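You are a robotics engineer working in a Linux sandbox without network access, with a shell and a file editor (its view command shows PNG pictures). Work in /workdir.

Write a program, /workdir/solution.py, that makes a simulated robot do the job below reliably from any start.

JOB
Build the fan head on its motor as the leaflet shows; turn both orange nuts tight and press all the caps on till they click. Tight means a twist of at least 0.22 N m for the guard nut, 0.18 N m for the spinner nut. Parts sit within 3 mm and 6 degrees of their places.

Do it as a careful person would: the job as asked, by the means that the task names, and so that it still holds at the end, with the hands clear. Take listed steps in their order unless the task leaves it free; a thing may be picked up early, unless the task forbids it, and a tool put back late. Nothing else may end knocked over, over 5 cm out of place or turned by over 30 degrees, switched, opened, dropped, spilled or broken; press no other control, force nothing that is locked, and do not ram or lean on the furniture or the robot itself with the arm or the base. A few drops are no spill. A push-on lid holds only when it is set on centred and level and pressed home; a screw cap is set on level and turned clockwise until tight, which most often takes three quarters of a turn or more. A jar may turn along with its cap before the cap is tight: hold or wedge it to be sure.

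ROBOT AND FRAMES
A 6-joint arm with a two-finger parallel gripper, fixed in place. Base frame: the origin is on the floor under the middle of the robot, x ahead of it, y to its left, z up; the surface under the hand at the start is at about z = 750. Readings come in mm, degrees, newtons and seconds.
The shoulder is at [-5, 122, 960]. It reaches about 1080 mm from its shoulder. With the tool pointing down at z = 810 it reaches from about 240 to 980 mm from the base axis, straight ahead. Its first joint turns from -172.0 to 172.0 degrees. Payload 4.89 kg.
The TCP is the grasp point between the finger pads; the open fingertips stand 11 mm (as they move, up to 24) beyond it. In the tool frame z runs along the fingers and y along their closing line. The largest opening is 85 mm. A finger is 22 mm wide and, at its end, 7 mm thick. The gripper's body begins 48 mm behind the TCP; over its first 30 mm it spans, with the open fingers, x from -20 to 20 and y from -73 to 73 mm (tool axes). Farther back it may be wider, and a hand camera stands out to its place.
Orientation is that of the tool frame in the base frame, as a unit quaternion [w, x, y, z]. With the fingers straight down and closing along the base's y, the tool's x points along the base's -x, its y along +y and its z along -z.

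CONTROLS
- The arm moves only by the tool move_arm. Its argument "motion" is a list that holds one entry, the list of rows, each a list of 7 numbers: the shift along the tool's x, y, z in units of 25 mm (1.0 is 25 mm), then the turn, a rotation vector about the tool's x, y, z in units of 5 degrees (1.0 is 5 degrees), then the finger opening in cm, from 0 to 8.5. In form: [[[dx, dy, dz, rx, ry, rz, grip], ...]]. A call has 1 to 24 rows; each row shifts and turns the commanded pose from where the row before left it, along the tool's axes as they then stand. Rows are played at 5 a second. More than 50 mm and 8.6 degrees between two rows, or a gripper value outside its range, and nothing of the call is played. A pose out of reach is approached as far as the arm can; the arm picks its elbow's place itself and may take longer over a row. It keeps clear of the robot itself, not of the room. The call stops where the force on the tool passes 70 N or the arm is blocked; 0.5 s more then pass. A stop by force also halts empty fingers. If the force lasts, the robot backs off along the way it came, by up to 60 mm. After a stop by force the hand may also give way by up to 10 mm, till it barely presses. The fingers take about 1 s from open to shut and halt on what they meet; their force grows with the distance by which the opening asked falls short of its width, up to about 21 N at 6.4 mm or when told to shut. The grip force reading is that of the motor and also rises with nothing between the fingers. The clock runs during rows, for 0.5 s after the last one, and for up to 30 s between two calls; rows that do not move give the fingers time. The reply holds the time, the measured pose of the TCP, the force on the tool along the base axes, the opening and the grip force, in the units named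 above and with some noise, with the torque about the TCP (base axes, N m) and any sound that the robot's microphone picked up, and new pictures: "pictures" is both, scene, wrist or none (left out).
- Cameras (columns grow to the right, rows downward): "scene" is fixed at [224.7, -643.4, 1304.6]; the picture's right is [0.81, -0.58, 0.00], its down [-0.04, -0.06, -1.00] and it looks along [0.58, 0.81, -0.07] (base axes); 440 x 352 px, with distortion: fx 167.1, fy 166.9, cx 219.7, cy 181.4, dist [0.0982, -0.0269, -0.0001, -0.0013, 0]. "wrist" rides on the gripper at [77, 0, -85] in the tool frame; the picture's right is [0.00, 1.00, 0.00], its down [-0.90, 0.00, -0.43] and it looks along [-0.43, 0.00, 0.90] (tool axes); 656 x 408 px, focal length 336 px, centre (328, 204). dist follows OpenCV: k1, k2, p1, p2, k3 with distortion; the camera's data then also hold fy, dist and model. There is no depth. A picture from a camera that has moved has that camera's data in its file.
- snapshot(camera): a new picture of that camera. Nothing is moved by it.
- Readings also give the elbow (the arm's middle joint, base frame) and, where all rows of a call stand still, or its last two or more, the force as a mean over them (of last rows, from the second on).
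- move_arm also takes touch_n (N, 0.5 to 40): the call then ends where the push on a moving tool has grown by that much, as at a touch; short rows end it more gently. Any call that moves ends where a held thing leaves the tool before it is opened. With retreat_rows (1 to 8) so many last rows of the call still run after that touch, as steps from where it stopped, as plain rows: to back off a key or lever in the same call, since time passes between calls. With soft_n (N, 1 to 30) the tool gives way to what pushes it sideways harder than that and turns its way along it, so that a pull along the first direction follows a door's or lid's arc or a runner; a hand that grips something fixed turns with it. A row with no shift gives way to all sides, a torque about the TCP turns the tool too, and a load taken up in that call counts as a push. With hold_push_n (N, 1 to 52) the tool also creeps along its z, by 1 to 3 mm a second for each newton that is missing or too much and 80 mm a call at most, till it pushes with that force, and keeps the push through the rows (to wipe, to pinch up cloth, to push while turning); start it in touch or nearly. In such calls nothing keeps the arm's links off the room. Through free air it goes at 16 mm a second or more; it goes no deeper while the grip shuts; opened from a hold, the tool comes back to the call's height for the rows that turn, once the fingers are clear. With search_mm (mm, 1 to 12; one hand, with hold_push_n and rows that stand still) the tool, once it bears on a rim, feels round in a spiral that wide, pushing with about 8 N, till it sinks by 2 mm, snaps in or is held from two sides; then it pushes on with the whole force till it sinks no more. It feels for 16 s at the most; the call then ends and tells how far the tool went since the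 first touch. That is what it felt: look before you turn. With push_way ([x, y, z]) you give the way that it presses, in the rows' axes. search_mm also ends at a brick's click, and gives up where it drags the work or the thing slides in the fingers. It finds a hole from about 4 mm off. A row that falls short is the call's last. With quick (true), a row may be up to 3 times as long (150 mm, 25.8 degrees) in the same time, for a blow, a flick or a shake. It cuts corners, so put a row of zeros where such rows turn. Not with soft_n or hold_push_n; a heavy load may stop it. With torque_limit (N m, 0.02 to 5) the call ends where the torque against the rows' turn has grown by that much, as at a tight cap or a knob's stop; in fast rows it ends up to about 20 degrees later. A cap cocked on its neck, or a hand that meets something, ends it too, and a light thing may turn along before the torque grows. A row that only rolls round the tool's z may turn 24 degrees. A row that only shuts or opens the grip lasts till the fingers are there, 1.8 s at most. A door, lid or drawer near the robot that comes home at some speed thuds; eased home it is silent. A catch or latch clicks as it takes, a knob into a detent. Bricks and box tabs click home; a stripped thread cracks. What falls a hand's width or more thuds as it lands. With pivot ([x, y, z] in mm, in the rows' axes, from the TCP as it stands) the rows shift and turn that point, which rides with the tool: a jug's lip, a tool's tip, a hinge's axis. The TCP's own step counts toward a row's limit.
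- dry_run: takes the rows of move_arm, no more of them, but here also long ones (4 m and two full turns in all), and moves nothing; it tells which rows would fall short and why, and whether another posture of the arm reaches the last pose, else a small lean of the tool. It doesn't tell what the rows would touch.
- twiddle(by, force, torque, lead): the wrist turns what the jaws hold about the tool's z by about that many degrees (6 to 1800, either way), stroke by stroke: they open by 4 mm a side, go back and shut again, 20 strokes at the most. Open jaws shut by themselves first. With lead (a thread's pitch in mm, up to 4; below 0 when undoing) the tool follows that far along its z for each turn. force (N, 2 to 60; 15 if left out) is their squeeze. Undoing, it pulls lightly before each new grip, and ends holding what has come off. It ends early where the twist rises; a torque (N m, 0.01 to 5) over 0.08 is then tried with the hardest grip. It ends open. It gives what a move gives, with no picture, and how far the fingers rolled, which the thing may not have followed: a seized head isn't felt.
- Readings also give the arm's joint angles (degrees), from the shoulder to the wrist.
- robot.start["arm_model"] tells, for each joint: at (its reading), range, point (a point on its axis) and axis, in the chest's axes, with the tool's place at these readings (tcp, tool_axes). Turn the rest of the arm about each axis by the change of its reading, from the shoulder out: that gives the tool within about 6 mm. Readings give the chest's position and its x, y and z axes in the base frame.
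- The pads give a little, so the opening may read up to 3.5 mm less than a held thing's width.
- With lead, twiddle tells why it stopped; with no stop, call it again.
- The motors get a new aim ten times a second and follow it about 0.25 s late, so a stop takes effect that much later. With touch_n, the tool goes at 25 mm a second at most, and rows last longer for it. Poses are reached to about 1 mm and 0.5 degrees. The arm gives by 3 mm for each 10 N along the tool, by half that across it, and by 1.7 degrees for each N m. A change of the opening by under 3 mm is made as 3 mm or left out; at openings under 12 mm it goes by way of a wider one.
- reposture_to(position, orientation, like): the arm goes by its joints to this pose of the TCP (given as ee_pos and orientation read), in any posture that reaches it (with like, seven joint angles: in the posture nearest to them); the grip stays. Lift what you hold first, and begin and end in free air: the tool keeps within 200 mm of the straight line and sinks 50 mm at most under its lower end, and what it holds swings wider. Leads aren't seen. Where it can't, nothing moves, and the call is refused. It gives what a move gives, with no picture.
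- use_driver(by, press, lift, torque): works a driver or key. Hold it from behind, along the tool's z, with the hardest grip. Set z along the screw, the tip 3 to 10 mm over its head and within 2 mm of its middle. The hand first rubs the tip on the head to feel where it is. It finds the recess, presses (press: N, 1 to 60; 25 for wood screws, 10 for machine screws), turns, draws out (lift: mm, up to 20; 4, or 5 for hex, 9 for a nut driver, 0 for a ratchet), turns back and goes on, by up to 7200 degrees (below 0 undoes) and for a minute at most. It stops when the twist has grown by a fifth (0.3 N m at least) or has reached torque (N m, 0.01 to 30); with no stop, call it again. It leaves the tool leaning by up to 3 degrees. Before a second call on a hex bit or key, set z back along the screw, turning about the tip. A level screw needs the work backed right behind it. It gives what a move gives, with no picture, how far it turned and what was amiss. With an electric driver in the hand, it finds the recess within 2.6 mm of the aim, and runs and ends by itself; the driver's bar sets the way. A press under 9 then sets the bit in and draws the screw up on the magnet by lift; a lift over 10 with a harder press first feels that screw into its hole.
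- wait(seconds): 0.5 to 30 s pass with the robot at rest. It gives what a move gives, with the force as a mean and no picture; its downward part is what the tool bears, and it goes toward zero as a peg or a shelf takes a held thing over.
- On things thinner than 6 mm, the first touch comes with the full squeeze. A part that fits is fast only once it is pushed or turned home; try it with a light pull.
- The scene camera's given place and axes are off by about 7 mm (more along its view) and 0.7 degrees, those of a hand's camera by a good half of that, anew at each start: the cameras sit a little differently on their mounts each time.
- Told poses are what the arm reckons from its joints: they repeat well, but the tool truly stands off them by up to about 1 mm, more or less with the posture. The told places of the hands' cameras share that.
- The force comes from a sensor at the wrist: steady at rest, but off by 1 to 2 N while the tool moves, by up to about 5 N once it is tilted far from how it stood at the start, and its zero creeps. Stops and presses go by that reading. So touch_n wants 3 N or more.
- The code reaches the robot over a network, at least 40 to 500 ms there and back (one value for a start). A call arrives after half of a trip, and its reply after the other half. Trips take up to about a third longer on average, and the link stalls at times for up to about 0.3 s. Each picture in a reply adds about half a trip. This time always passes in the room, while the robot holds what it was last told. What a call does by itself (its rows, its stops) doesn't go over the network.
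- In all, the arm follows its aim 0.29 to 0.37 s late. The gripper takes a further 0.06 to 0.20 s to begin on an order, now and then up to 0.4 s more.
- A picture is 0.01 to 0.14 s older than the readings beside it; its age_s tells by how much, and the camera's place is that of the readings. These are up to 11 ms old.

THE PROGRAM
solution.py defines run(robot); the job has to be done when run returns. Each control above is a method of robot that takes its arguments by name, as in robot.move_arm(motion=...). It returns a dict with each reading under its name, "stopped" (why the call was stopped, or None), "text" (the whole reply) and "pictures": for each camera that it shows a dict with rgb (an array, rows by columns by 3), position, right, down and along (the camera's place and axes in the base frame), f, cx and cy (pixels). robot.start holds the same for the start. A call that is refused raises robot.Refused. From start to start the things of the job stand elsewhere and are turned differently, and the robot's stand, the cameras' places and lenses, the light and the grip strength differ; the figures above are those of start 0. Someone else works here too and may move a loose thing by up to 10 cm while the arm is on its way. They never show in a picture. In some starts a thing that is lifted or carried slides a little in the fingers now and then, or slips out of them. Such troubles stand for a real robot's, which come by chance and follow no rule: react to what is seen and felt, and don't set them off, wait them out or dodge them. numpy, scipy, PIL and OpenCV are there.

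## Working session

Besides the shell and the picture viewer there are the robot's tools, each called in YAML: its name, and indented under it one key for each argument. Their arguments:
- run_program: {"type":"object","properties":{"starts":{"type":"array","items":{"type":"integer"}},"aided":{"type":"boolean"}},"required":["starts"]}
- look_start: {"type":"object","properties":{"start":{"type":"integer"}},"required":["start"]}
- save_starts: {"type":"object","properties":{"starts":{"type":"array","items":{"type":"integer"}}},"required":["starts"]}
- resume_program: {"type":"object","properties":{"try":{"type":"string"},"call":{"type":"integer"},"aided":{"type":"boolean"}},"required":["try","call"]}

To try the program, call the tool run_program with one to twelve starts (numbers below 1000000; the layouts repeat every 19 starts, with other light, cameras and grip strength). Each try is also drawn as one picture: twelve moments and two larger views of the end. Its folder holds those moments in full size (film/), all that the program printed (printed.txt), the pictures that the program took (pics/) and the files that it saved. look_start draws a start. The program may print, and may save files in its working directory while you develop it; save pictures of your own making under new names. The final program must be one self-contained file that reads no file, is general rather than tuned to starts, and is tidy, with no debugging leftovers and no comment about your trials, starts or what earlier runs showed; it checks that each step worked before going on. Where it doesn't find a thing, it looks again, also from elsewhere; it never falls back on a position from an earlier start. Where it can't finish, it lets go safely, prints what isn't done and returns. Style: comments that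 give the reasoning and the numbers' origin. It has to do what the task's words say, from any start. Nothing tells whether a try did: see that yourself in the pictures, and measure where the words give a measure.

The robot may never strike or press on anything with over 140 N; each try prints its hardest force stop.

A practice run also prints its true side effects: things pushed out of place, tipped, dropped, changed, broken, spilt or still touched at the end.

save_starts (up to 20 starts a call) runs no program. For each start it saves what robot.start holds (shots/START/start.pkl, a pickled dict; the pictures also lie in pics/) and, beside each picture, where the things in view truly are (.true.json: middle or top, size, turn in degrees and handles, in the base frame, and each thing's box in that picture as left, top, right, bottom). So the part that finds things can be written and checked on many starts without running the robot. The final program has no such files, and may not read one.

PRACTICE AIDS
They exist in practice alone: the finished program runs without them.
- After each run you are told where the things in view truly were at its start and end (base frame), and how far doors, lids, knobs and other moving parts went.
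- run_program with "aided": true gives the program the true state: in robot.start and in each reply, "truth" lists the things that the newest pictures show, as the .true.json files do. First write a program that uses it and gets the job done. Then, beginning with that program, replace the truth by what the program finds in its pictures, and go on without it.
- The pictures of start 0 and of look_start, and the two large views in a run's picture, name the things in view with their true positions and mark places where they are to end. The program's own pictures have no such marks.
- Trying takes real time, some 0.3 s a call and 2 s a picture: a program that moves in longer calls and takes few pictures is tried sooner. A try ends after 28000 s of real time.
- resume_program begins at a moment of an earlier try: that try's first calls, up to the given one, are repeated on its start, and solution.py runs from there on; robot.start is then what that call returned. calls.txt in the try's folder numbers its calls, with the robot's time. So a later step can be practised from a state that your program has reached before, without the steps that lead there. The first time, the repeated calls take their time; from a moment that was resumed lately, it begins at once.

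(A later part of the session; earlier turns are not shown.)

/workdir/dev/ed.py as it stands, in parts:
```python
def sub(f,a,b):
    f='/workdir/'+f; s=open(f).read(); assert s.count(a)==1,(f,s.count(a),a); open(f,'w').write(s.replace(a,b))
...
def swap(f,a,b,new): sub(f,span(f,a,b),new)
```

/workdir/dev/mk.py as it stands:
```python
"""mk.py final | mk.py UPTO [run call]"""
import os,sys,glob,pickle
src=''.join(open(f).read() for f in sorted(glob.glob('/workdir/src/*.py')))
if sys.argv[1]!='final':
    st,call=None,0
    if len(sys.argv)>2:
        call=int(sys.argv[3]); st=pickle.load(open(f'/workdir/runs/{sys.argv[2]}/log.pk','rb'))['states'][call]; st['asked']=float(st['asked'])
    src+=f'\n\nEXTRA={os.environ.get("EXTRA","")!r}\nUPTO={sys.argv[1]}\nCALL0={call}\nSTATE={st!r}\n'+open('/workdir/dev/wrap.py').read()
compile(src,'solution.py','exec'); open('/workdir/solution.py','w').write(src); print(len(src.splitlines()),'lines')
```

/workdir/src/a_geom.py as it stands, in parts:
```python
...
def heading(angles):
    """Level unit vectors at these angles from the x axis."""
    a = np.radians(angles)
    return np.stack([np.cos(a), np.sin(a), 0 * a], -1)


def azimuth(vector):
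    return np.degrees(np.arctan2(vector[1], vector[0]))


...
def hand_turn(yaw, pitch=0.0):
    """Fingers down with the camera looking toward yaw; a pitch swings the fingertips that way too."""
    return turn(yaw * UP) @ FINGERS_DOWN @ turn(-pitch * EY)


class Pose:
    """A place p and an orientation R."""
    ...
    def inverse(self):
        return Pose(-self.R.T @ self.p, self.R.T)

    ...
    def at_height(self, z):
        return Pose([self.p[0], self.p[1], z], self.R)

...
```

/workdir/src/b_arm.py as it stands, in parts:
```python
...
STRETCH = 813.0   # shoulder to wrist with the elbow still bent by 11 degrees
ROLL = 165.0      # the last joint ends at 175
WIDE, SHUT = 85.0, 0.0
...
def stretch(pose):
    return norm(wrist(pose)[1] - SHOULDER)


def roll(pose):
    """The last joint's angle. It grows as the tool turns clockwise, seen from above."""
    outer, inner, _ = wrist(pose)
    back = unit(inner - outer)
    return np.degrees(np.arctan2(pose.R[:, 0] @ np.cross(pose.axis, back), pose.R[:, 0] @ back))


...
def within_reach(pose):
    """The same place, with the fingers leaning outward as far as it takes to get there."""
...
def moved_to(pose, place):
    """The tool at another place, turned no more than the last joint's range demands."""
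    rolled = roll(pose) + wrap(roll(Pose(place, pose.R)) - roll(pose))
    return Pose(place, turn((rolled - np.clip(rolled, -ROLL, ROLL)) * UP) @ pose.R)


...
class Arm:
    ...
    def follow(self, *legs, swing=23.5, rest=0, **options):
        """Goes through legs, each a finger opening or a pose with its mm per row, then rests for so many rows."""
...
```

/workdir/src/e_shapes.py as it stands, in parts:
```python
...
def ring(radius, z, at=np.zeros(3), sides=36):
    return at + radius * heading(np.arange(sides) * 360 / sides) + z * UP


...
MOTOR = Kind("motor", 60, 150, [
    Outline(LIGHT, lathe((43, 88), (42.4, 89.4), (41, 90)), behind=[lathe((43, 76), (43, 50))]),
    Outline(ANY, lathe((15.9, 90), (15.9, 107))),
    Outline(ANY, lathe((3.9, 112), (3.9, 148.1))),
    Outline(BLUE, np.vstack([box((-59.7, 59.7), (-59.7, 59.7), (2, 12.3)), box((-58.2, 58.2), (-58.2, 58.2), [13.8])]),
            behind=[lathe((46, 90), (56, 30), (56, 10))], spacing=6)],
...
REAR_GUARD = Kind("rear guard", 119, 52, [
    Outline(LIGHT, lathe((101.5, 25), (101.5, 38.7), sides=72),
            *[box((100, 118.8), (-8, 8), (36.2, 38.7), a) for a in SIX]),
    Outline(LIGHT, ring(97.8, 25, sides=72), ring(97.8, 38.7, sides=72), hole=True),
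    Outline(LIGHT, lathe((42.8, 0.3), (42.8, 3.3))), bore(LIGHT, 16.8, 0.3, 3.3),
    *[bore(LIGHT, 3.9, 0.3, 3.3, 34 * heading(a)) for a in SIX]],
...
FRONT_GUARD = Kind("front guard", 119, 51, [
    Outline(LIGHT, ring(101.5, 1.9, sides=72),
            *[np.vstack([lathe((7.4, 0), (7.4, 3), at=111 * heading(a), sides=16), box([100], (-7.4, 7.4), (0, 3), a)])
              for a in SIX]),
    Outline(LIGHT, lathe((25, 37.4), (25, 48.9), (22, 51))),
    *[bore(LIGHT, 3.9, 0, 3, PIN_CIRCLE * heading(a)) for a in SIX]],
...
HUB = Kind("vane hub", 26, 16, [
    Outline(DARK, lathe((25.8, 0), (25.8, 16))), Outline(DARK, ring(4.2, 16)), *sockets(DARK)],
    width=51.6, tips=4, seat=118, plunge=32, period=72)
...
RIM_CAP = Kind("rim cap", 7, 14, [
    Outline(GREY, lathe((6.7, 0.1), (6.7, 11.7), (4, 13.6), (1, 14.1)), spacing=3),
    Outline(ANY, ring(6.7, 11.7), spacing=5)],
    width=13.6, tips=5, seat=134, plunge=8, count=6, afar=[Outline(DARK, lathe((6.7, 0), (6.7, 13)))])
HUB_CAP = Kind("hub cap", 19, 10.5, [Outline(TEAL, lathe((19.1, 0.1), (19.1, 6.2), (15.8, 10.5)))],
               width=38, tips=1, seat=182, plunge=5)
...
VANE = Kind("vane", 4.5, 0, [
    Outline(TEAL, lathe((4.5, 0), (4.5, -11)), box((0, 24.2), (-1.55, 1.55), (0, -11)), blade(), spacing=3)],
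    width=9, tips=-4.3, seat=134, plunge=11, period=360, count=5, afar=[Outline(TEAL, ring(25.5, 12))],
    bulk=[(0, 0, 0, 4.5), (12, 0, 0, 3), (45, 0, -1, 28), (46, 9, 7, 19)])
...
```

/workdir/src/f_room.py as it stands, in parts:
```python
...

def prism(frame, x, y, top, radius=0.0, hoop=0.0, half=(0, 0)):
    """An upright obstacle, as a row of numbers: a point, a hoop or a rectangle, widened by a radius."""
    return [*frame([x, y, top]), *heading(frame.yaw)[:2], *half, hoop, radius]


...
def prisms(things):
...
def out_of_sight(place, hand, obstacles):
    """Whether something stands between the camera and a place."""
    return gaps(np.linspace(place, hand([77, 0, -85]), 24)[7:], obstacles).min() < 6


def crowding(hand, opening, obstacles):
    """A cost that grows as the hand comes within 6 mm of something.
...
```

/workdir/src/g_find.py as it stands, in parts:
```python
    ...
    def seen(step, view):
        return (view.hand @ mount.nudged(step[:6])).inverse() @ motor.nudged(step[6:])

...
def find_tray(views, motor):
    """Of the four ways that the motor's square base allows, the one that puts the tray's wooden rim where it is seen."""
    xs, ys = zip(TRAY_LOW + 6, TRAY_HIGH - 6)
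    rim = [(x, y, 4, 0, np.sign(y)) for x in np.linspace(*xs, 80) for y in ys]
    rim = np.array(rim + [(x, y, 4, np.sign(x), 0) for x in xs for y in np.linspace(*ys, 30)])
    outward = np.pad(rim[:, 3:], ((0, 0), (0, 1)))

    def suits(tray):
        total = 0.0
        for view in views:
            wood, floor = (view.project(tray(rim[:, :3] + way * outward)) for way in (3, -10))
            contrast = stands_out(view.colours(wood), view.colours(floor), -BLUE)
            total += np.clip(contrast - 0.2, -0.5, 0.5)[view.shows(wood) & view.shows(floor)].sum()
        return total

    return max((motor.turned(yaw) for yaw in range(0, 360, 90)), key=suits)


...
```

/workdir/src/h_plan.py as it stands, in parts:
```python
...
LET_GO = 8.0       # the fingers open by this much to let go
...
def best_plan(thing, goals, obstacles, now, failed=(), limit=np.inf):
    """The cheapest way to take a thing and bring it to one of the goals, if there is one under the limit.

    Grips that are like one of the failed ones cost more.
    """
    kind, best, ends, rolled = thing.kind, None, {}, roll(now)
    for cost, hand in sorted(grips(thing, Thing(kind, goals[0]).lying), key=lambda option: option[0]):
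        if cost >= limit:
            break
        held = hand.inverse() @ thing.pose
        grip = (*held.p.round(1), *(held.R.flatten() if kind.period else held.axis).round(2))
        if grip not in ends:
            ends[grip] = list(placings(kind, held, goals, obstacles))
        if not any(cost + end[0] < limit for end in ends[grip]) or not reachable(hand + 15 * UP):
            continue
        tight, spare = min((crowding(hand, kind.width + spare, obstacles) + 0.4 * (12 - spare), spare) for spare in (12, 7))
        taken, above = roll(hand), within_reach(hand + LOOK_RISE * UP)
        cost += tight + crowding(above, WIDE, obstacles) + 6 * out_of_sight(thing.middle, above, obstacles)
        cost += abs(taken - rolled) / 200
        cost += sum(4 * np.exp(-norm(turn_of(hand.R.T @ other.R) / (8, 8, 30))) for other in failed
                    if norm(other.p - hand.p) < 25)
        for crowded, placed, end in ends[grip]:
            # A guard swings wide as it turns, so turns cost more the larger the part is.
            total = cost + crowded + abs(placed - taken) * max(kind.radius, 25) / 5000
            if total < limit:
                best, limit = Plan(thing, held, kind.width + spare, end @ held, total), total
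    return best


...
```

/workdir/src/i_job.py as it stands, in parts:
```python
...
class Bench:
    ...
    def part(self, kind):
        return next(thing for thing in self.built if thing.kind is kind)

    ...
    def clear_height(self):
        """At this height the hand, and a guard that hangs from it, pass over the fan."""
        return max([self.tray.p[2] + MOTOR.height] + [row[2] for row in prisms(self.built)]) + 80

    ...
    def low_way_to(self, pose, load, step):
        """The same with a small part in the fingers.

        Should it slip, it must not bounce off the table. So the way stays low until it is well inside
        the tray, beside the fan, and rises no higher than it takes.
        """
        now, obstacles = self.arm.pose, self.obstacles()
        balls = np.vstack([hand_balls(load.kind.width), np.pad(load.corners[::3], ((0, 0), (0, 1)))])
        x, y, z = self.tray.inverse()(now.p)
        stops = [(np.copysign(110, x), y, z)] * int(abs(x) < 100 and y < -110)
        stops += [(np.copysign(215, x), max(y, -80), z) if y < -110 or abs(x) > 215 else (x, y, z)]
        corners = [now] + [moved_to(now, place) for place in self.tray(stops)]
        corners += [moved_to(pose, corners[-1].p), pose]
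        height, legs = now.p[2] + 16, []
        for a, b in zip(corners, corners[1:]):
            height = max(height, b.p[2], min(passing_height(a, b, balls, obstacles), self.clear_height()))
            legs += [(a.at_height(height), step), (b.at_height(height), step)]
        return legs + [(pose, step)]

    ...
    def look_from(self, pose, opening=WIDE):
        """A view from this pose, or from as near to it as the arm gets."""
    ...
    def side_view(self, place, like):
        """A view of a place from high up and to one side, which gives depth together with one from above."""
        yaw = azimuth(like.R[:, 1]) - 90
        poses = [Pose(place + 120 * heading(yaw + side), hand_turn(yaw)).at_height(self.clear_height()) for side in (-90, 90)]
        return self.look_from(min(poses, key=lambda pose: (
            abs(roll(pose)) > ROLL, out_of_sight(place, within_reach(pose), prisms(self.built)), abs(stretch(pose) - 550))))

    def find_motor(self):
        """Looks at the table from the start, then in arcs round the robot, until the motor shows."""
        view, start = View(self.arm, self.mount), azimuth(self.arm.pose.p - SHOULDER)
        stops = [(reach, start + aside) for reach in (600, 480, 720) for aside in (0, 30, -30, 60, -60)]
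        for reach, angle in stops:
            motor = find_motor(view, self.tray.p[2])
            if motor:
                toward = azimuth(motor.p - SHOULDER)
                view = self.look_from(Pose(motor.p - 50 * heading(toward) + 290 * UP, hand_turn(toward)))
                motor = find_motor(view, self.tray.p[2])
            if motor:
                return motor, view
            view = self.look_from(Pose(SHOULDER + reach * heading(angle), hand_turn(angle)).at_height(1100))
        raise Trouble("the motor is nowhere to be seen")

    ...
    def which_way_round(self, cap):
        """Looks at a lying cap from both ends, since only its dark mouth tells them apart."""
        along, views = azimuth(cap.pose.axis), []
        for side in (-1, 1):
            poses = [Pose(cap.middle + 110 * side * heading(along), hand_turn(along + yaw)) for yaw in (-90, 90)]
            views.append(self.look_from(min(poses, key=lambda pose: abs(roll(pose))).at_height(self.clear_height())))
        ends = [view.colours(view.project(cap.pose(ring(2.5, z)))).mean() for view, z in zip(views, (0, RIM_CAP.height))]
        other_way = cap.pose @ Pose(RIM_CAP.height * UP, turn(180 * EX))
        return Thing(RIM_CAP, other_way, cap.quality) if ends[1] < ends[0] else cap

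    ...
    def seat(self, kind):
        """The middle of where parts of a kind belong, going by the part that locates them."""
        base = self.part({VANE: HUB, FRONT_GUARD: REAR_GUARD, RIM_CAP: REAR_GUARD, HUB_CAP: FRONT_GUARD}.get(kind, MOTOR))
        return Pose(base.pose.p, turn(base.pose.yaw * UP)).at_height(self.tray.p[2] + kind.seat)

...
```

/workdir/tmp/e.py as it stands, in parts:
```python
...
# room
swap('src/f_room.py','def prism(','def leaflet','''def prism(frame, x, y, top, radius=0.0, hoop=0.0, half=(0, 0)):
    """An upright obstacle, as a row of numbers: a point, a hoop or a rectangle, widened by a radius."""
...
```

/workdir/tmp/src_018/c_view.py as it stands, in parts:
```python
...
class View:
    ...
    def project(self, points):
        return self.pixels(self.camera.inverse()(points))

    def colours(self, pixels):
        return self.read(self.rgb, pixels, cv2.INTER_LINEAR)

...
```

```bash
cd /workdir && sed -n 300,560p src/i_job.py; cat dev/wrap.py; cat dev/log.sh; cat dev/ed.py
```

```text
        if arm.stopped:
            arm.follow((arm.pose + 0.7 * UP, 3))
        if arm.pose.p[2] < hand.p[2] + 2.5:
            arm.follow(SHUT)
            if abs(arm.opening - kind.width) < 3:
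                # Across the pads the fingers centre the part, wherever the hand came to stand.
                across, plan.held = plan.held.p[1], arm.pose.inverse() @ plan.thing.pose
                plan.held.p[1] = across
                self.bench.loose.remove(plan.thing)
                self.plan = plan
                return True
        self.failed.append(hand)
        arm.follow(plan.opening, (above, 20))
        return False

    def check_hold(self, view):
        """Measures how the part sits in the fingers, as it may have slid."""
        plan, kind = self.plan, self.plan.thing.kind
        # It can slide along the pads and swing between them; a guard also sags under its own weight.
        pads, camera = Pose((0, 0, fingertip(kind.width) - 4)), self.bench.mount.inverse()
        leeway = (3, 0.5, 3, 5 if kind in (*GUARDS, VANE) else 1, 8, 4 if kind.period else 0)

        def attempt(pitch, yaw):
            start = Pose(R=turn(pitch * EY)) @ pads.inverse() @ plan.held.turned(yaw)
            step, quality = adjust(kind.shape, [view], lambda step, _: camera @ pads.nudged(step) @ start, leeway)
            held = pads.nudged(step) @ start
            return quality - 0.006 * norm(turn_of(held.R.T @ plan.held.R)), held

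        starts = [(0, 0), (-10, 0), (10, 0)] + [(0, yaw) for yaw in (-15, -10, -5, 5, 10, 15) if kind.period]
        _, plan.held = max((attempt(*start) for start in starts), key=lambda result: result[0])

    def carry(self, rise):
        """Brings the held part over its goal, gently enough for the grip, and takes a picture there."""
        plan, bench, now = self.plan, self.bench, self.arm.pose
        over, lift = plan.hand_at(plan.goal) + rise * UP, (now + 16 * UP, 8)
        if norm(over.p - now.p) < rise + 15:
            return bench.view_after((now.at_height(over.p[2]), 10), (over, 10), swing=5)
        if plan.thing.kind in GUARDS:
            return bench.view_after(lift, *bench.way_to(over, 18), swing=5)
        return bench.view_after(lift, *bench.low_way_to(over, Thing(plan.thing.kind, plan.held), 30), swing=18)

    def is_home(self):
        """Whether the held part has gone down all the way, and onto its seat rather than beside it."""
        plan, now = self.plan, self.arm.pose
        end = resting(plan.hand_at(plan.goal), plan.thing.kind, plan.goal)
        return now.p[2] < end.p[2] + 2.5 and apart(now.p, end.p) < 7

    def lower(self, plunge):
        """Lowers the held part until it touches; tells whether it is home then."""
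        arm, plan = self.arm, self.plan
        aim = plan.hand_at(plan.goal)
        past = resting(aim + -1.5 * UP, plan.thing.kind, plan.goal)
        arm.follow((aim + (plunge + 5) * UP, 10), swing=4)
        arm.feel((aim + (plunge + 3) * UP, 2), (past, 2), slack=2.5)
        return self.is_home()

    def lower_vane(self, view):
        """One picture tells the peg's distance only to 3 mm. If it lands on the hub's face, that touch tells the rest."""
        plan = self.plan
        plan.goal = self.bench.follow_hub(view, plan.goal)
        if self.lower(VANE.plunge):
            return True
        hand, foot = self.arm.pose, plan.held(-VANE.plunge * UP)
        sight = unit(foot - self.bench.mount.p)
        plan.held += sight * np.clip(plan.goal.p[2] - hand(foot)[2], -3, 3) / (hand.R @ sight)[2]
        return self.lower(VANE.plunge)

    def search(self):
        """Feels round for the way in, with a light push."""
        self.arm.play([self.arm.row()] * 3, hold_push_n=3, search_mm=3)
        return self.is_home()

    def release(self):
        """Lets go; gives the pose that the part was left at."""
        plan, self.plan = self.plan, None
        self.arm.follow(plan.thing.kind.width + LET_GO)
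        return self.arm.pose @ plan.held

    def put_on(self):
        """Sets the held part on its seat and gives its pose; one that will not go on is put aside instead."""
        kind = self.plan.thing.kind
        for _ in range(4):
            view = self.carry(hover_rise(kind))
            if abs(self.arm.opening - kind.width) > 4:
                break
            self.check_hold(view)
            if (self.lower_vane(view) if kind is VANE else self.lower(kind.plunge)) or self.search():
                return self.release()
        return self.put_aside()

    def put_down(self):
        """Sets the held part down at its goal on the tray."""
        plan = self.plan
        self.carry(25)
        self.lower(12)
        self.release()
        self.arm.follow((self.arm.pose + LOOK_RISE * UP, 20))
        self.bench.loose.append(Thing(plan.thing.kind, plan.goal))

    def put_aside(self):
        """Sets the held part down on a free place that suits the grip."""
        plan, obstacles, rolled = self.plan, self.bench.obstacles(), roll(self.arm.pose)
        goals = spare_goals(plan.thing, UPRIGHT, self.bench.tray, obstacles) + [plan.thing.pose]
        ends = placings(plan.thing.kind, plan.held, goals, obstacles)
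        end = min(ends, key=lambda end: end[0] + abs(end[1] - rolled) / 200, default=None)
        plan.goal = end[2] @ plan.held if end else plan.thing.pose
        self.put_down()

    def unless_lost(self, action):
        """Does something with the held part. If the part slips out meanwhile, looks where it fell and gives None."""
        kind = self.plan.thing.kind
        try:
            return action()
        except Trouble:
            self.arm.follow(SHUT)
            if self.arm.opening > 1.5:
                raise
        self.plan, self.bench.lost = None, (kind, self.arm.pose.p)
        return self.bench.look_for_fallen()

    def press(self, top, force):
        """Pushes on a spot with the shut fingertips; gives its height as felt at the end."""
        arm = self.arm
        # The fingers stand a little outward, clear of the shaft and the guard's dome.
        spot = top + 4 * unit((top - self.bench.tray.p) * FLAT) * (apart(top, self.bench.tray.p) > 5)
        R = within_reach(Pose(spot + 35 * UP, hand_turn(azimuth(arm.pose.R[:, 1]) - 90))).R
        hand = Pose(spot - fingertip(SHUT) * R[:, 2], R)
        out = max(0.0, top[2] + 8 - lowest_corner(arm.pose, SHUT))
        arm.follow((arm.pose + out * UP, 10), (hand + 8 * UP, 10), SHUT)
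        # The arm gives by 0.3 mm for each newton.
        arm.follow((hand + -(3 + 0.4 * force) * UP, 1.5), touch_n=force)
        return top[2] + arm.pose.p[2] - hand.p[2]

    def click(self, top, clicks):
        """Presses a cap until it clicks, unless it is not felt; push fits take up to 24 N."""
        for force in (26, 32, 38):
            if self.arm.clicks > clicks or self.press(top, force) < top[2] - 4:
                break
        return self.arm.clicks > clicks

    def tighten(self, kind):
        """Runs a nut down in strokes and wrings it until the wrist feels half as much again as is needed.

        Tells whether the nut is tight; it is not if the fingers do not find it on its thread.
        """
        arm, needed = self.arm, kind.twist
        hand = Pose(self.bench.seat(kind).p + (kind.tips + fingertip(kind.width)) * UP, FINGERS_DOWN)
        hand.R = hand_turn(wrist(hand)[2] + 160)
        sunk, twists = 0.0, []
        for _ in range(14):
            arm.follow(kind.width + 10, (hand + -min(sunk, THREAD_TRAVEL) * UP, 10), rest=2)
            idle = arm.reply["ft_torque"][2]
            arm.follow(SHUT)
            if abs(arm.opening - kind.width) > 6:
                arm.follow(kind.width + 10)
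                return False
            rows = 15 if sunk < THREAD_TRAVEL - 1.5 else 36   # slowly near the end, as a stop comes 0.3 s late
            arm.play([arm.row(rotation=300 / rows * UP)] * rows, torque_limit=0.1)
            sunk += (roll(arm.pose) + 160) / 360 * THREAD_PITCH
            if arm.stopped:
                twists.append(self.wring(idle, 1.5 * needed))
                if twists[-1] >= 1.5 * needed or sum(twist > needed for twist in twists) >= 2:
                    arm.follow(kind.width + 10)
                    return True
        raise Trouble(f"the {kind.name} does not get tight")

    def wring(self, idle, wanted):
        """Turns on in small steps until the twist is reached or the pads slip; gives the twist that was held."""
        arm, twists = self.arm, [0.0, 0.0]
        while len(twists) < 14 and min(twists[-2:]) < wanted and roll(arm.pose) < ROLL:
            arm.play([arm.row(rotation=(3 if twists[-1] < wanted else 0) * UP), arm.row()])
            twists.append(arm.reply["ft_torque"][2] - idle)
        return sorted(twists)[-2]

    def make_fast(self, kind, goal, left_at, clicks):
        """Tightens a nut, or presses a vane or a cap home; tells whether it was felt or heard to be fast."""
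        if kind.twist:
            return self.tighten(kind)
        if kind is VANE:
            self.press(left_at.at_height(goal.p[2] + 3).p, 8)
        return kind in CAPS and self.click(goal(kind.height * UP), clicks)

    def install(self, kind):
        """Fetches a part, puts it on, makes it fast and checks it; starts over if it is not in its place then."""
        bench = self.bench
        for _ in range(6):
            self.take(kind, bench.goals(kind))
            plan, clicks = self.plan, self.arm.clicks
            left_at = self.unless_lost(self.put_on)
            if not left_at:
                continue
            fast = self.make_fast(kind, plan.goal, left_at, clicks)
            home = plan.goal + -(THREAD_TRAVEL if kind.twist else CLICK_TRAVEL) * fast * UP
            seen, placed = bench.check_seat(kind, home)
            if placed or fast and kind in CAPS:
                bench.built.append(seen if placed else Thing(kind, home))
                return
            if fast:
                raise Trouble(f"the {kind.name} is tight but not down on its seat")
            bench.lost = kind, home.p
            if seen.quality > SEEN + 0.1:
                bench.loose.append(seen)
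            else:
                bench.look_for_fallen()
        raise Trouble(f"the {kind.name} does not stay in its place")

    def build(self):
        self.prepare()
        for kind in ORDER:
            if kind is FRONT_GUARD:
                self.bench.measure_rear_guard()
            while kind in self.left_to_do():
                self.install(kind)

    def prepare(self):
        """Finds everything, and moves the parts aside that the rear guard would bar the way to."""
        bench = self.bench
        bench.measure_motor()
        bench.survey()
        guard = prisms([Thing(REAR_GUARD, bench.seat(REAR_GUARD))])
        for kind in (GUARD_NUT, SPINNER, HUB):
            for thing in [thing for thing in bench.loose if thing.kind is kind]:
                obstacles = np.vstack([bench.obstacles(but=thing), guard])
                easy = best_plan(thing, bench.goals(kind), obstacles, self.arm.pose, limit=7)
                if apart(thing.middle, bench.tray.p) < 148 or not easy:
                    self.take(kind, spare_goals(thing, UPRIGHT, bench.tray, obstacles))
                    self.unless_lost(self.put_down)

    def left_to_do(self):
        return [kind for kind in ORDER if sum(thing.kind is kind for thing in self.bench.built) < kind.count]

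    def stand_clear(self):
        """Sets down what is still held, and lifts the open hand clear."""
        if self.plan:
            self.put_aside()
        self.arm.follow(min(WIDE, self.arm.opening + LET_GO), (self.arm.pose.at_height(self.bench.clear_height() + 30), 30))


def run(robot):
    job = Job(robot)
    try:
        job.build()
        caps = sum(kind.count for kind in CAPS)
        print(f"The fan head is built, both nuts are tight, and {job.arm.clicks} of {caps} caps were heard to click.")
    except (Trouble, robot.Refused) as trouble:
        print(f"Stopped: {trouble}. Not done: {', '.join(kind.name for kind in job.left_to_do())}.")
    try:
        job.stand_clear()
    except (Trouble, robot.Refused) as trouble:
        print(f"The hand could not be cleared: {trouble}.")


# ---- development wrapper
import pickle,time,base64,traceback
np.set_printoptions(suppress=True,precision=1,linewidth=200,legacy='1.25')
LOG={'calls':{},'states':{},'ev':[]}; N=[CALL0]; JOB=[None]; KINDS={k.name:k for k in PARTS+[MOTOR]}; BRIEF=[]
def say(*a): print(f'{N[0]:4d} {JOB[0].arm.reply["clock"]:6.0f}',*a)
def pp(p): return (p.p.tolist(),p.R.tolist())
def up_(p): return Pose(p[0],np.array(p[1]))
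def pt(t): return (t.kind.name,pp(t.pose),float(t.quality))
def ut(t): return Thing(KINDS[t[0]],up_(t[1]),t[2])
def loc(p): return JOB[0].bench.tray.inverse()(p)
def truth_of(t):
    T=[x for x in JOB[0].arm.reply.get('truth') or [] if x['name'].endswith(t.kind.name)]
    if not T: return ''
    m=t.pose([33.5,0,-5]) if t.kind is VANE else t.middle; x=min(T,key=lambda x:norm(np.array(x['centre'])-m))
    return f" err {m-x['centre']} tilt {x['tilt']}"+(f" dyaw {wrap(t.pose.yaw-x['yaw'],t.kind.period):.1f}" if t.kind.period else '')
def fmt(x):
    if isinstance(x,Thing): return f'<{x.kind.name} {loc(x.pose.p)} yaw {x.pose.yaw:.1f} tilt {slope(x.pose.axis):.1f} q {x.quality:.2f}{truth_of(x)}>'
    if isinstance(x,Kind): return x.name
    if isinstance(x,Pose): return f'({loc(x.p)} yaw {wrap(azimuth(x.R[:,1])-90):.0f} lean {min(slope(-x.axis),slope(x.axis)):.0f})'
    if isinstance(x,Plan): return f'plan cost {x.cost:.1f} held {x.held.p} w {x.opening} {fmt(x.hand_at(x.thing.pose))} -> {fmt(x.hand_at(x.goal))}'
    if isinstance(x,(float,np.floating)): return f'{x:.2f}'
    if isinstance(x,(list,tuple,View)): return ''
    return str(x)
def watch(cls,name,after=None,before=None):
    if not hasattr(cls,name): return
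    f=getattr(cls,name)
    def g(s,*a,**k):
        if before: before(s,*a,**k)
        try: r=f(s,*a,**k)
        except Trouble as e: say('  !!',name,e); BRIEF.append(f'{N[0]}:'+('SLIP '+s.plan.thing.kind.name+str(e)[22:30] if 'held thing' in str(e) else f'{name}:{str(e)[:60]}')); raise
        if name not in ('put_on','tighten','click','take'): say(' ',name,*[fmt(x) for x in a[:1]],'=>',fmt(r),after(s,r) if after else '')
        return r
    setattr(cls,name,g)
_note=Arm.note
def note(s,r):
    _note(s,r)
    if JOB[0]: N[0]+=1
    d={k:v for k,v in r.items() if k!='pictures'}
    if 'wrist' in (r.get('pictures') or {}): d['pictures']={'wrist':{k:v for k,v in r['pictures']['wrist'].items() if k!='rgb'}}
    LOG['calls'][N[0]]=d
    if JOB[0]:
        keys=('clock','ee_pos','orientation','force','mean force','ft_torque','opening','grasp_force','joint','elbow','chest','picture','truth')
        extra=[l[:110] for l in r['text'].split('\n') if l.strip() and not l.strip().startswith(keys)]
        if extra: say('      ',loc(s.pose.p),'F',r['force'],'w',s.opening,' / '.join(extra))
Arm.note=note
class Enough(Exception): pass
def snap(s,kind,*a,**k):
    b=s.bench; LOG['states'][N[0]]=dict(mount=pp(b.mount),tray=pp(b.tray),loose=[pt(t) for t in b.loose],built=[pt(t) for t in b.built],asked=s.arm.asked)
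    say('INSTALL',kind.name,len(b.built),'cpu %.0f'%time.process_time())
    if len(b.built)>UPTO: raise Enough
def hold_before(s,*a): s.was=s.plan.held
def hold_after(s,r):
    p=s.plan; d=p.held@s.was.inverse(); t=Thing(p.thing.kind,s.arm.pose@p.held); LOG['ev'].append((N[0],'hold',pt(t),pp(s.arm.pose@s.was)))
    return f'moved {p.held.p-s.was.p} turned {turn_of(d.R)}'+truth_of(t)
def seen_after(tag):
    def f(s,r):
        if r: LOG['ev'].append((N[0],tag,pt(r)))
        else: BRIEF.append(f'{N[0]}:{tag} none')
        return ''
    return f
def fallen_before(s,*a): s.n0=len(s.loose); LOG['ev'].append((N[0],'fallen',(s.lost[0].name,s.lost[1].tolist()),[pt(t) for t in s.built+s.loose],[pt(t) for t in s.mistaken]))
def fallen_after(s,r):
    T=[(loc(x['centre']).round().tolist(),x['tilt']) for x in s.arm.reply.get('truth') or [] if x['name'].endswith(s.lost[0].name) and all(norm(x['centre']-t.middle)>20 for t in s.built+s.loose[:s.n0] if t.kind is s.lost[0])]
    return f'true {T} '+' '.join(fmt(t) for t in s.loose[s.n0:])
def flag(tag,bad):
    def f(s,r):
        if bad(r): BRIEF.append(f'{N[0]}:{tag}')
        return f'w {s.arm.opening}'
    return f
watch(Bench,'measure_motor',lambda s,r:f'{s.tray.p} yaw {s.tray.yaw:.2f} q {s.built[0].quality:.2f} mount {s.mount.p}')
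watch(Bench,'survey',lambda s,r:''.join('\n            '+fmt(t) for t in s.loose))
watch(Bench,'inspect',seen_after('inspect')); watch(Bench,'which_way_round'); watch(Bench,'check_seat',lambda s,r:seen_after('seat')(s,r[1] and r[0])+fmt(r[0])+str(r[1]))
watch(Job,'choose'); watch(Job,'put_down',lambda s,r:BRIEF.append(f'{N[0]}:put down {s.bench.loose[-1].kind.name}') or fmt(s.bench.loose[-1])); watch(Bench,'look_for_fallen',fallen_after,fallen_before); watch(Job,'grasp',flag('grasp failed',lambda r:not r)); watch(Job,'check_hold',hold_after,hold_before); watch(Job,'lower',lambda s,r:f'{loc((s.arm.pose@s.plan.held).p)} goal {loc(s.plan.goal.p)}'); watch(Job,'search',lambda s,r:BRIEF.append(f'{N[0]}:search {s.plan.thing.kind.name} {r}') or f'{loc((s.arm.pose@s.plan.held).p)}'); watch(Bench,'measure_rear_guard',lambda s,r:fmt(s.part(REAR_GUARD))); watch(Bench,'follow_hub',lambda s,r:fmt(s.part(HUB))); watch(Job,'press'); watch(Job,'wring'); watch(Job,'put_on'); watch(Job,'tighten'); watch(Job,'click'); watch(Job,'take')
_install=Job.install
def install(s,*a,**k): snap(s,*a,**k); return _install(s,*a,**k)
Job.install=install
watch(Bench,'follow_fan',lambda s,r:fmt(s.built[0]))
_init=Job.__init__
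def init(s,robot):
    _init(s,robot); JOB[0]=s
    if STATE:
        b=s.bench; b.mount,b.tray=up_(STATE['mount']),up_(STATE['tray']); b.loose=[ut(t) for t in STATE['loose']]; b.built=[ut(t) for t in STATE['built']]; s.arm.asked=STATE['asked']
        s.prepare=lambda:None
        if FRONT_GUARD not in s.left_to_do() or s.left_to_do()[0] is FRONT_GUARD and not STATE.get('fresh'): b.measure_rear_guard=lambda:None
        exec(EXTRA)
Job.__init__=init
_run=run
def run(robot):
    try: _run(robot)
    except Enough: print('enough')
    except Exception: print(traceback.format_exc()[-900:])
    b=JOB[0].bench; LOG['mount']=pp(b.mount); LOG['tray']=pp(b.tray); pickle.dump(LOG,open('log.pk','wb'))
    print(' '*2000+'built',len(b.built)-1,'clicks',JOB[0].arm.clicks,'cpu %.0f'%time.process_time(),BRIEF[-12:])
#!/bin/bash
grep -v "^            <" /workdir/runs/$1/printed.txt | grep -v "^$" | sed 's/  */ /g; s/the force on the tool changed by as much as was asked.*/TOUCH/; s/the torque grew.*/TORQUE/' | cut -c1-${2:-230}
def sub(f,a,b):
    f='/workdir/'+f; s=open(f).read(); assert s.count(a)==1,(f,s.count(a),a); open(f,'w').write(s.replace(a,b))
def span(f,a,b):
    s=open('/workdir/'+f).read(); i=s.index(a); return s[i:s.index(b,i)] if b else s[i:]
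def swap(f,a,b,new): sub(f,span(f,a,b),new)
```

```bash
cd /workdir && cp -r src tmp/src_020 && awk 'length>120 {print FILENAME": "FNR": "length}' src/*.py; python -m pyflakes --version 2>/dev/null; python -m pycodestyle --version 2>/dev/null; ls start0/pics
```

```text
src/g_find.py: 124: 121
src/h_plan.py: 89: 124
src/i_job.py: 69: 126
src/i_job.py: 71: 124
src/i_job.py: 172: 121
src/i_job.py: 199: 122
src/i_job.py: 357: 122
src/i_job.py: 535: 124
000_scene.json
000_scene.png
000_wrist.json
000_wrist.png
```

```bash
cd /workdir && ls tmp/src_020 && cat > tmp/e1.py <<'EOF'
import sys; sys.path.insert(0,'dev')
from ed import *
sub('src/g_find.py','"""Of the four ways that the motor\'s square base allows, the one that puts the tray\'s wooden rim where it is seen."""',
 '"""Of the four turns that the motor\'s square base allows, the one that puts the tray\'s rim where wood is seen."""')
sub('src/h_plan.py','''        tight, spare = min((crowding(hand, kind.width + spare, obstacles) + 0.4 * (12 - spare), spare) for spare in (12, 7))
''','''        tight, spare = min((crowding(hand, kind.width + spare, obstacles) + 0.4 * (12 - spare), spare)
                           for spare in (12, 7))
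''')
swap('src/i_job.py','        yaw = azimuth(like.R[:, 1]) - 90\n','    def find_motor(self)','''        yaw, z, fan = azimuth(like.R[:, 1]) - 90, self.clear_height(), prisms(self.built)
        poses = [Pose(place + 120 * heading(yaw + side), hand_turn(yaw)).at_height(z) for side in (-90, 90)]
        return self.look_from(min(poses, key=lambda pose: (
            abs(roll(pose)) > ROLL, out_of_sight(place, within_reach(pose), fan), abs(stretch(pose) - AT_EASE))))

''')
sub('src/b_arm.py','ROLL = 165.0 ','AT_EASE = 550.0   # the same with the elbow about square\nROLL = 165.0 ')
sub('src/i_job.py','''        ends = [view.colours(view.project(cap.pose(ring(2.5, z)))).mean() for view, z in zip(views, (0, RIM_CAP.height))]
''','''        ends = [view.colours(view.project(cap.pose(ring(2.5, z)))).mean()
                for view, z in zip(views, (0, RIM_CAP.height))]
''')
sub('src/i_job.py','''        base = self.part({VANE: HUB, FRONT_GUARD: REAR_GUARD, RIM_CAP: REAR_GUARD, HUB_CAP: FRONT_GUARD}.get(kind, MOTOR))
''','''        located_by = {VANE: HUB, FRONT_GUARD: REAR_GUARD, RIM_CAP: REAR_GUARD, HUB_CAP: FRONT_GUARD}
        base = self.part(located_by.get(kind, MOTOR))
''')
sub('src/i_job.py','''"""One picture tells the peg's distance only to 3 mm. If it lands on the hub's face, that touch tells the rest."""''',
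 '''"""One picture tells the peg's distance only to 3 mm; if it lands on the hub, that touch tells the rest."""''')
sub('src/i_job.py','''        self.arm.follow(min(WIDE, self.arm.opening + LET_GO), (self.arm.pose.at_height(self.bench.clear_height() + 30), 30))
''','''        self.arm.follow(self.arm.opening + LET_GO, (self.arm.pose.at_height(self.bench.clear_height() + 30), 30))
''')
swap('src/i_job.py','        x, y, z = self.tray.inverse()(now.p)\n','        corners += [moved_to(pose','''        corners = [now] + [moved_to(now, place) for place in way_in(self.tray, now.p)]
''')
sub('src/f_room.py','''def prism(frame,''','''def way_in(tray, place):
    """Stops that lead from a place to the middle lane of the tray, round the fan and not over it."""
    lane, fan, beside = -80, 110, 215   # the fan's radius, and that with room for the hand and its camera
    x, y, z = tray.inverse()(place)
    stops = [(np.copysign(beside, x), max(y, lane), z) if y < -fan or abs(x) > beside else (x, y, z)]
    if y < -fan and abs(x) < fan - 10:
        stops.insert(0, (np.copysign(fan, x), y, z))
    return tray(stops)


def prism(frame,''')
EOF
python tmp/e1.py && awk 'length>120 {print FILENAME": "FNR": "length}' src/*.py; python dev/mk.py 30; diff -r src tmp/src_020 | head -80
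```

```text
a_geom.py
b_arm.py
c_view.py
d_fit.py
e_shapes.py
f_room.py
g_find.py
h_plan.py
i_job.py
1706 lines
diff -r src/b_arm.py tmp/src_020/b_arm.py
8d7
< AT_EASE = 550.0   # the same with the elbow about square
diff -r src/f_room.py tmp/src_020/f_room.py
21,30d20
< def way_in(tray, place):
<     """Stops that lead from a place to the middle lane of the tray, round the fan and not over it."""
<     lane, fan, beside = -80, 110, 215   # the fan's radius, and that with room for the hand and its camera
<     x, y, z = tray.inverse()(place)
<     stops = [(np.copysign(beside, x), max(y, lane), z) if y < -fan or abs(x) > beside else (x, y, z)]
<     if y < -fan and abs(x) < fan - 10:
<         stops.insert(0, (np.copysign(fan, x), y, z))
<     return tray(stops)
< 
< 
diff -r src/g_find.py tmp/src_020/g_find.py
124c124
<     """Of the four turns that the motor's square base allows, the one that puts the tray's rim where wood is seen."""
---
>     """Of the four ways that the motor's square base allows, the one that puts the tray's wooden rim where it is seen."""
diff -r src/h_plan.py tmp/src_020/h_plan.py
89,90c89
<         tight, spare = min((crowding(hand, kind.width + spare, obstacles) + 0.4 * (12 - spare), spare)
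<                            for spare in (12, 7))
---
>         tight, spare = min((crowding(hand, kind.width + spare, obstacles) + 0.4 * (12 - spare), spare) for spare in (12, 7))
diff -r src/i_job.py tmp/src_020/i_job.py
41c41,44
<         corners = [now] + [moved_to(now, place) for place in way_in(self.tray, now.p)]
---
>         x, y, z = self.tray.inverse()(now.p)
>         stops = [(np.copysign(110, x), y, z)] * int(abs(x) < 100 and y < -110)
>         stops += [(np.copysign(215, x), max(y, -80), z) if y < -110 or abs(x) > 215 else (x, y, z)]
>         corners = [now] + [moved_to(now, place) for place in self.tray(stops)]
65,66c68,69
<         yaw, z, fan = azimuth(like.R[:, 1]) - 90, self.clear_height(), prisms(self.built)
<         poses = [Pose(place + 120 * heading(yaw + side), hand_turn(yaw)).at_height(z) for side in (-90, 90)]
---
>         yaw = azimuth(like.R[:, 1]) - 90
>         poses = [Pose(place + 120 * heading(yaw + side), hand_turn(yaw)).at_height(self.clear_height()) for side in (-90, 90)]
68c71
<             abs(roll(pose)) > ROLL, out_of_sight(place, within_reach(pose), fan), abs(stretch(pose) - AT_EASE))))
---
>             abs(roll(pose)) > ROLL, out_of_sight(place, within_reach(pose), prisms(self.built)), abs(stretch(pose) - 550))))
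169,170c172
<         ends = [view.colours(view.project(cap.pose(ring(2.5, z)))).mean()
<                 for view, z in zip(views, (0, RIM_CAP.height))]
---
>         ends = [view.colours(view.project(cap.pose(ring(2.5, z)))).mean() for view, z in zip(views, (0, RIM_CAP.height))]
197,198c199
<         located_by = {VANE: HUB, FRONT_GUARD: REAR_GUARD, RIM_CAP: REAR_GUARD, HUB_CAP: FRONT_GUARD}
<         base = self.part(located_by.get(kind, MOTOR))
---
>         base = self.part({VANE: HUB, FRONT_GUARD: REAR_GUARD, RIM_CAP: REAR_GUARD, HUB_CAP: FRONT_GUARD}.get(kind, MOTOR))
356c357
<         """One picture tells the peg's distance only to 3 mm; if it lands on the hub, that touch tells the rest."""
---
>         """One picture tells the peg's distance only to 3 mm. If it lands on the hub's face, that touch tells the rest."""
534c535
<         self.arm.follow(self.arm.opening + LET_GO, (self.arm.pose.at_height(self.bench.clear_height() + 30), 30))
---
>         self.arm.follow(min(WIDE, self.arm.opening + LET_GO), (self.arm.pose.at_height(self.bench.clear_height() + 30), 30))
```

run_program:
  starts: [103,105,109,110,111,112,113,114,115,116,117,118]
  aided: true

```text
start 103: the program ran to its end; ended at 1653 s after 528 calls; force stops 0; side effects: none; picture: runs/021_start103/film.png
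truly, at the start (base frame, mm): rear guard middle [550.0, 645.0, 784.0], turned -15.0 degrees; drive collar middle [605.0, 477.0, 769.0], turned -45.0 degrees; vane hub middle [933.0, 368.0, 766.0], turned -45.0 degrees; fan vane middle [560.0, 412.0, 775.0], turned 45.0 degrees; fan vane middle [610.0, 362.0, 775.0], turned 45.0 degrees; fan vane middle [659.0, 313.0, 775.0], turned 45.0 degrees; fan vane middle [709.0, 263.0, 775.0], turned 45.0 degrees; fan vane middle [758.0, 214.0, 775.0], turned 45.0 degrees; clamp disc middle [877.0, 311.0, 769.0], turned -45.0 degrees; front guard middle [991.0, 204.0, 786.0], turned -15.0 degrees; guard nut middle [654.0, 527.0, 765.0], turned -45.0 degrees; spinner nut middle [788.0, 286.0, 769.0], turned 129.0 degrees; rim cap middle [787.0, 156.0, 765.0], turned 160.0 degrees; rim cap middle [511.0, 461.0, 765.0], turned -45.0 degrees; rim cap middle [792.0, 92.0, 757.0], turned -169.0 degrees; rim cap middle [496.0, 425.0, 765.0], turned 75.0 degrees
truly, at the end (base frame, mm): rear guard middle [775.0, 429.0, 874.0], turned -45.0 degrees; guard washer middle [775.0, 428.0, 852.0], turned -60.0 degrees; vane hub middle [775.0, 428.0, 884.0], turned -57.0 degrees; fan vane middle [824.0, 440.0, 887.0], turned 12.0 degrees; fan vane middle [780.0, 478.0, 887.0], turned 84.0 degrees; fan vane middle [744.0, 389.0, 887.0], turned -128.0 degrees; fan vane middle [803.0, 386.0, 887.0], turned -56.0 degrees; fan vane middle [729.0, 448.0, 887.0], turned 156.0 degrees; clamp disc middle [775.0, 427.0, 894.0], turned -34.0 degrees; front guard middle [775.0, 428.0, 916.0], turned 15.0 degrees; guard nut middle [775.0, 428.0, 861.0], turned -61.0 degrees; rim cap middle [697.0, 507.0, 898.0], turned 154.0 degrees; rim cap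 middle [882.0, 457.0, 898.0], turned -57.0 degrees; rim cap middle [668.0, 400.0, 898.0], turned 116.0 degrees; rim cap middle [747.0, 321.0, 898.0], turned -76.0 degrees; rim cap middle [804.0, 536.0, 898.0], turned 1.0 degrees
 hub cap =>  <hub cap [  0.3   1.  180.9] yaw 29.9 tilt 0.6 q 0.62>True
The fan head is built, both nuts are tight, and 7 of 7 caps were heard to click.
                                                                                                                                                                                                                                                                                                                                                                                                                                                                                                                                                                                                                                                                                                                                                                                                                                                                                                                                                                                                                                                                                                                                                                                                                                                                                                                                                                                                                                                                                                                                                                                                                                                                                                                                                                                                                                                                                                                                                                                                                                                                                built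 20 clicks 7 cpu 157 ['407:SLIP rim cap row 21:', '417:SLIP rim cap row 19:', '432:search rim cap False', '437:search rim cap False', '442:search rim cap False', '447:search rim cap False', '453:put down rim cap', '464:search rim cap False', '469:search rim cap False', '474:search rim cap False', '479:search rim cap True', '484:seat none']

start 105: the program ran to its end; ended at 1284 s after 429 calls; force stops 0; side effects: none; picture: runs/021_start105/film.png
truly, at the start (base frame, mm): rear guard middle [444.0, 751.0, 784.0], turned -15.0 degrees; drive collar middle [499.0, 583.0, 769.0], turned -45.0 degrees; vane hub middle [827.0, 474.0, 766.0], turned -45.0 degrees; fan vane middle [454.0, 518.0, 775.0], turned 45.0 degrees; fan vane middle [504.0, 468.0, 775.0], turned 45.0 degrees; fan vane middle [553.0, 419.0, 775.0], turned 45.0 degrees; fan vane middle [603.0, 369.0, 775.0], turned 45.0 degrees; fan vane middle [652.0, 320.0, 775.0], turned 45.0 degrees; clamp disc middle [771.0, 417.0, 769.0], turned -45.0 degrees; front guard middle [885.0, 310.0, 786.0], turned -15.0 degrees; guard nut middle [548.0, 633.0, 765.0], turned -45.0 degrees; spinner nut middle [692.0, 414.0, 769.0], turned -142.0 degrees; rim cap middle [701.0, 270.0, 765.0], turned -45.0 degrees; rim cap middle [393.0, 549.0, 765.0], turned -156.0 degrees; rim cap middle [687.0, 230.0, 765.0], turned 88.0 degrees; rim cap middle [765.0, 206.0, 765.0], turned -45.0 degrees
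truly, at the end (base frame, mm): rear guard middle [668.0, 534.0, 874.0], turned -45.0 degrees; guard washer middle [667.0, 534.0, 852.0], turned -28.0 degrees; vane hub middle [669.0, 534.0, 884.0], turned -40.0 degrees; fan vane middle [709.0, 503.0, 887.0], turned -37.0 degrees; fan vane middle [713.0, 559.0, 887.0], turned 28.0 degrees; fan vane middle [659.0, 583.0, 887.0], turned 100.0 degrees; fan vane middle [652.0, 486.0, 887.0], turned -109.0 degrees; fan vane middle [619.0, 538.0, 887.0], turned 176.0 degrees; clamp disc middle [668.0, 534.0, 894.0], turned -36.0 degrees; front guard middle [667.0, 534.0, 916.0], turned 15.0 degrees; guard nut middle [668.0, 534.0, 861.0], turned -58.0 degrees; rim cap middle [696.0, 641.0, 898.0], turned -16.0 degrees; rim cap middle [747.0, 456.0, 898.0], turned -168.0 degrees; rim cap middle [640.0, 427.0, 898.0], turned 118.0 degrees; rim cap middle [589.0, 612.0, 898.0], turned -98.0 degrees; rim cap middle [775.0, 563.0, 898.0], turned -29.0 degrees
 [666.9 533.8 950.5] => 949.63 
 428   1282   check_seat hub cap =>  <hub cap [ -0.6  -0.  180.9] yaw 31.0 tilt 0.5 q 0.66>True
The fan head is built, both nuts are tight, and 7 of 7 caps were heard to click.
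                                                                                                                                                                                                                                                                                                                                                                                                                                                                                                                                                                                                                                                                                                                                                                                                                                                                                                                                                                                                                                                                                                                                                                                                                                                                                                                                                                                                                                                                                                                                                                                                                                                                                                                                                                                                                                                                                                                                                                                                                                                                                built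 20 clicks 7 cpu 70 ['23:put down spinner nut', '29:SLIP rear guard row 10:', '136:search vane True', '187:search vane True', '365:search rim cap False', '370:search rim cap False', '375:search rim cap False', '380:search rim cap False', '386:put down rim cap', '399:put down rim cap']

start 109: the program ran to its end; ended at 1121 s after 390 calls; force stops 0; side effects: none; picture: runs/021_start109/film.png
truly, at the start (base frame, mm): rear guard middle [515.0, 680.0, 784.0], turned -15.0 degrees; guard washer middle [679.0, 622.0, 768.0], turned -45.0 degrees; drive collar middle [569.0, 513.0, 769.0], turned -45.0 degrees; vane hub middle [898.0, 403.0, 766.0], turned -45.0 degrees; fan vane middle [525.0, 447.0, 775.0], turned 45.0 degrees; fan vane middle [574.0, 398.0, 775.0], turned 45.0 degrees; fan vane middle [624.0, 348.0, 775.0], turned 45.0 degrees; fan vane middle [673.0, 299.0, 775.0], turned 45.0 degrees; fan vane middle [723.0, 249.0, 775.0], turned 45.0 degrees; clamp disc middle [841.0, 346.0, 769.0], turned -45.0 degrees; front guard middle [956.0, 239.0, 786.0], turned -15.0 degrees; guard nut middle [619.0, 562.0, 765.0], turned -45.0 degrees; spinner nut middle [756.0, 322.0, 769.0], turned 110.0 degrees; rim cap middle [772.0, 199.0, 765.0], turned -45.0 degrees; rim cap middle [475.0, 496.0, 765.0], turned -45.0 degrees; rim cap middle [639.0, 241.0, 757.0], turned -82.0 degrees
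truly, at the end (base frame, mm): rear guard middle [740.0, 464.0, 874.0], turned -45.0 degrees; guard washer middle [739.0, 463.0, 852.0], turned -61.0 degrees; vane hub middle [739.0, 464.0, 884.0], turned -50.0 degrees; fan vane middle [786.0, 481.0, 887.0], turned 19.0 degrees; fan vane middle [733.0, 514.0, 887.0], turned 97.0 degrees; fan vane middle [770.0, 424.0, 887.0], turned -53.0 degrees; fan vane middle [690.0, 478.0, 887.0], turned 163.0 degrees; fan vane middle [714.0, 420.0, 887.0], turned -119.0 degrees; clamp disc middle [740.0, 464.0, 894.0], turned -36.0 degrees; front guard middle [740.0, 464.0, 916.0], turned 15.0 degrees; guard nut middle [739.0, 463.0, 861.0], turned -58.0 degrees; rim cap middle [769.0, 571.0, 899.0], turned 27.0 degrees; rim cap middle [818.0, 385.0, 898.0], turned -17.0 degrees; rim cap middle [710.0, 357.0, 898.0], turned -52.0 degrees; rim cap middle [662.0, 543.0, 898.0], turned -138.0 degrees; rim cap middle [847.0, 492.0, 898.0], turned -30.0 degrees
5   1108   lower 5 => True [ -0.2   1.9 185. ] goal [ -0.   1. 182.]
 388   1115        [ -0.1   0.8 214.8] F [-3.1, -0.6, 22.0] w 0.0 heard: snap
 388   1115   press [740.  464.5 950.7] => 949.73 
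 389   1119   check_seat hub cap =>  <hub cap [  0.2   0.9 180.8] yaw 29.8 tilt 0.3 q 0.61>True
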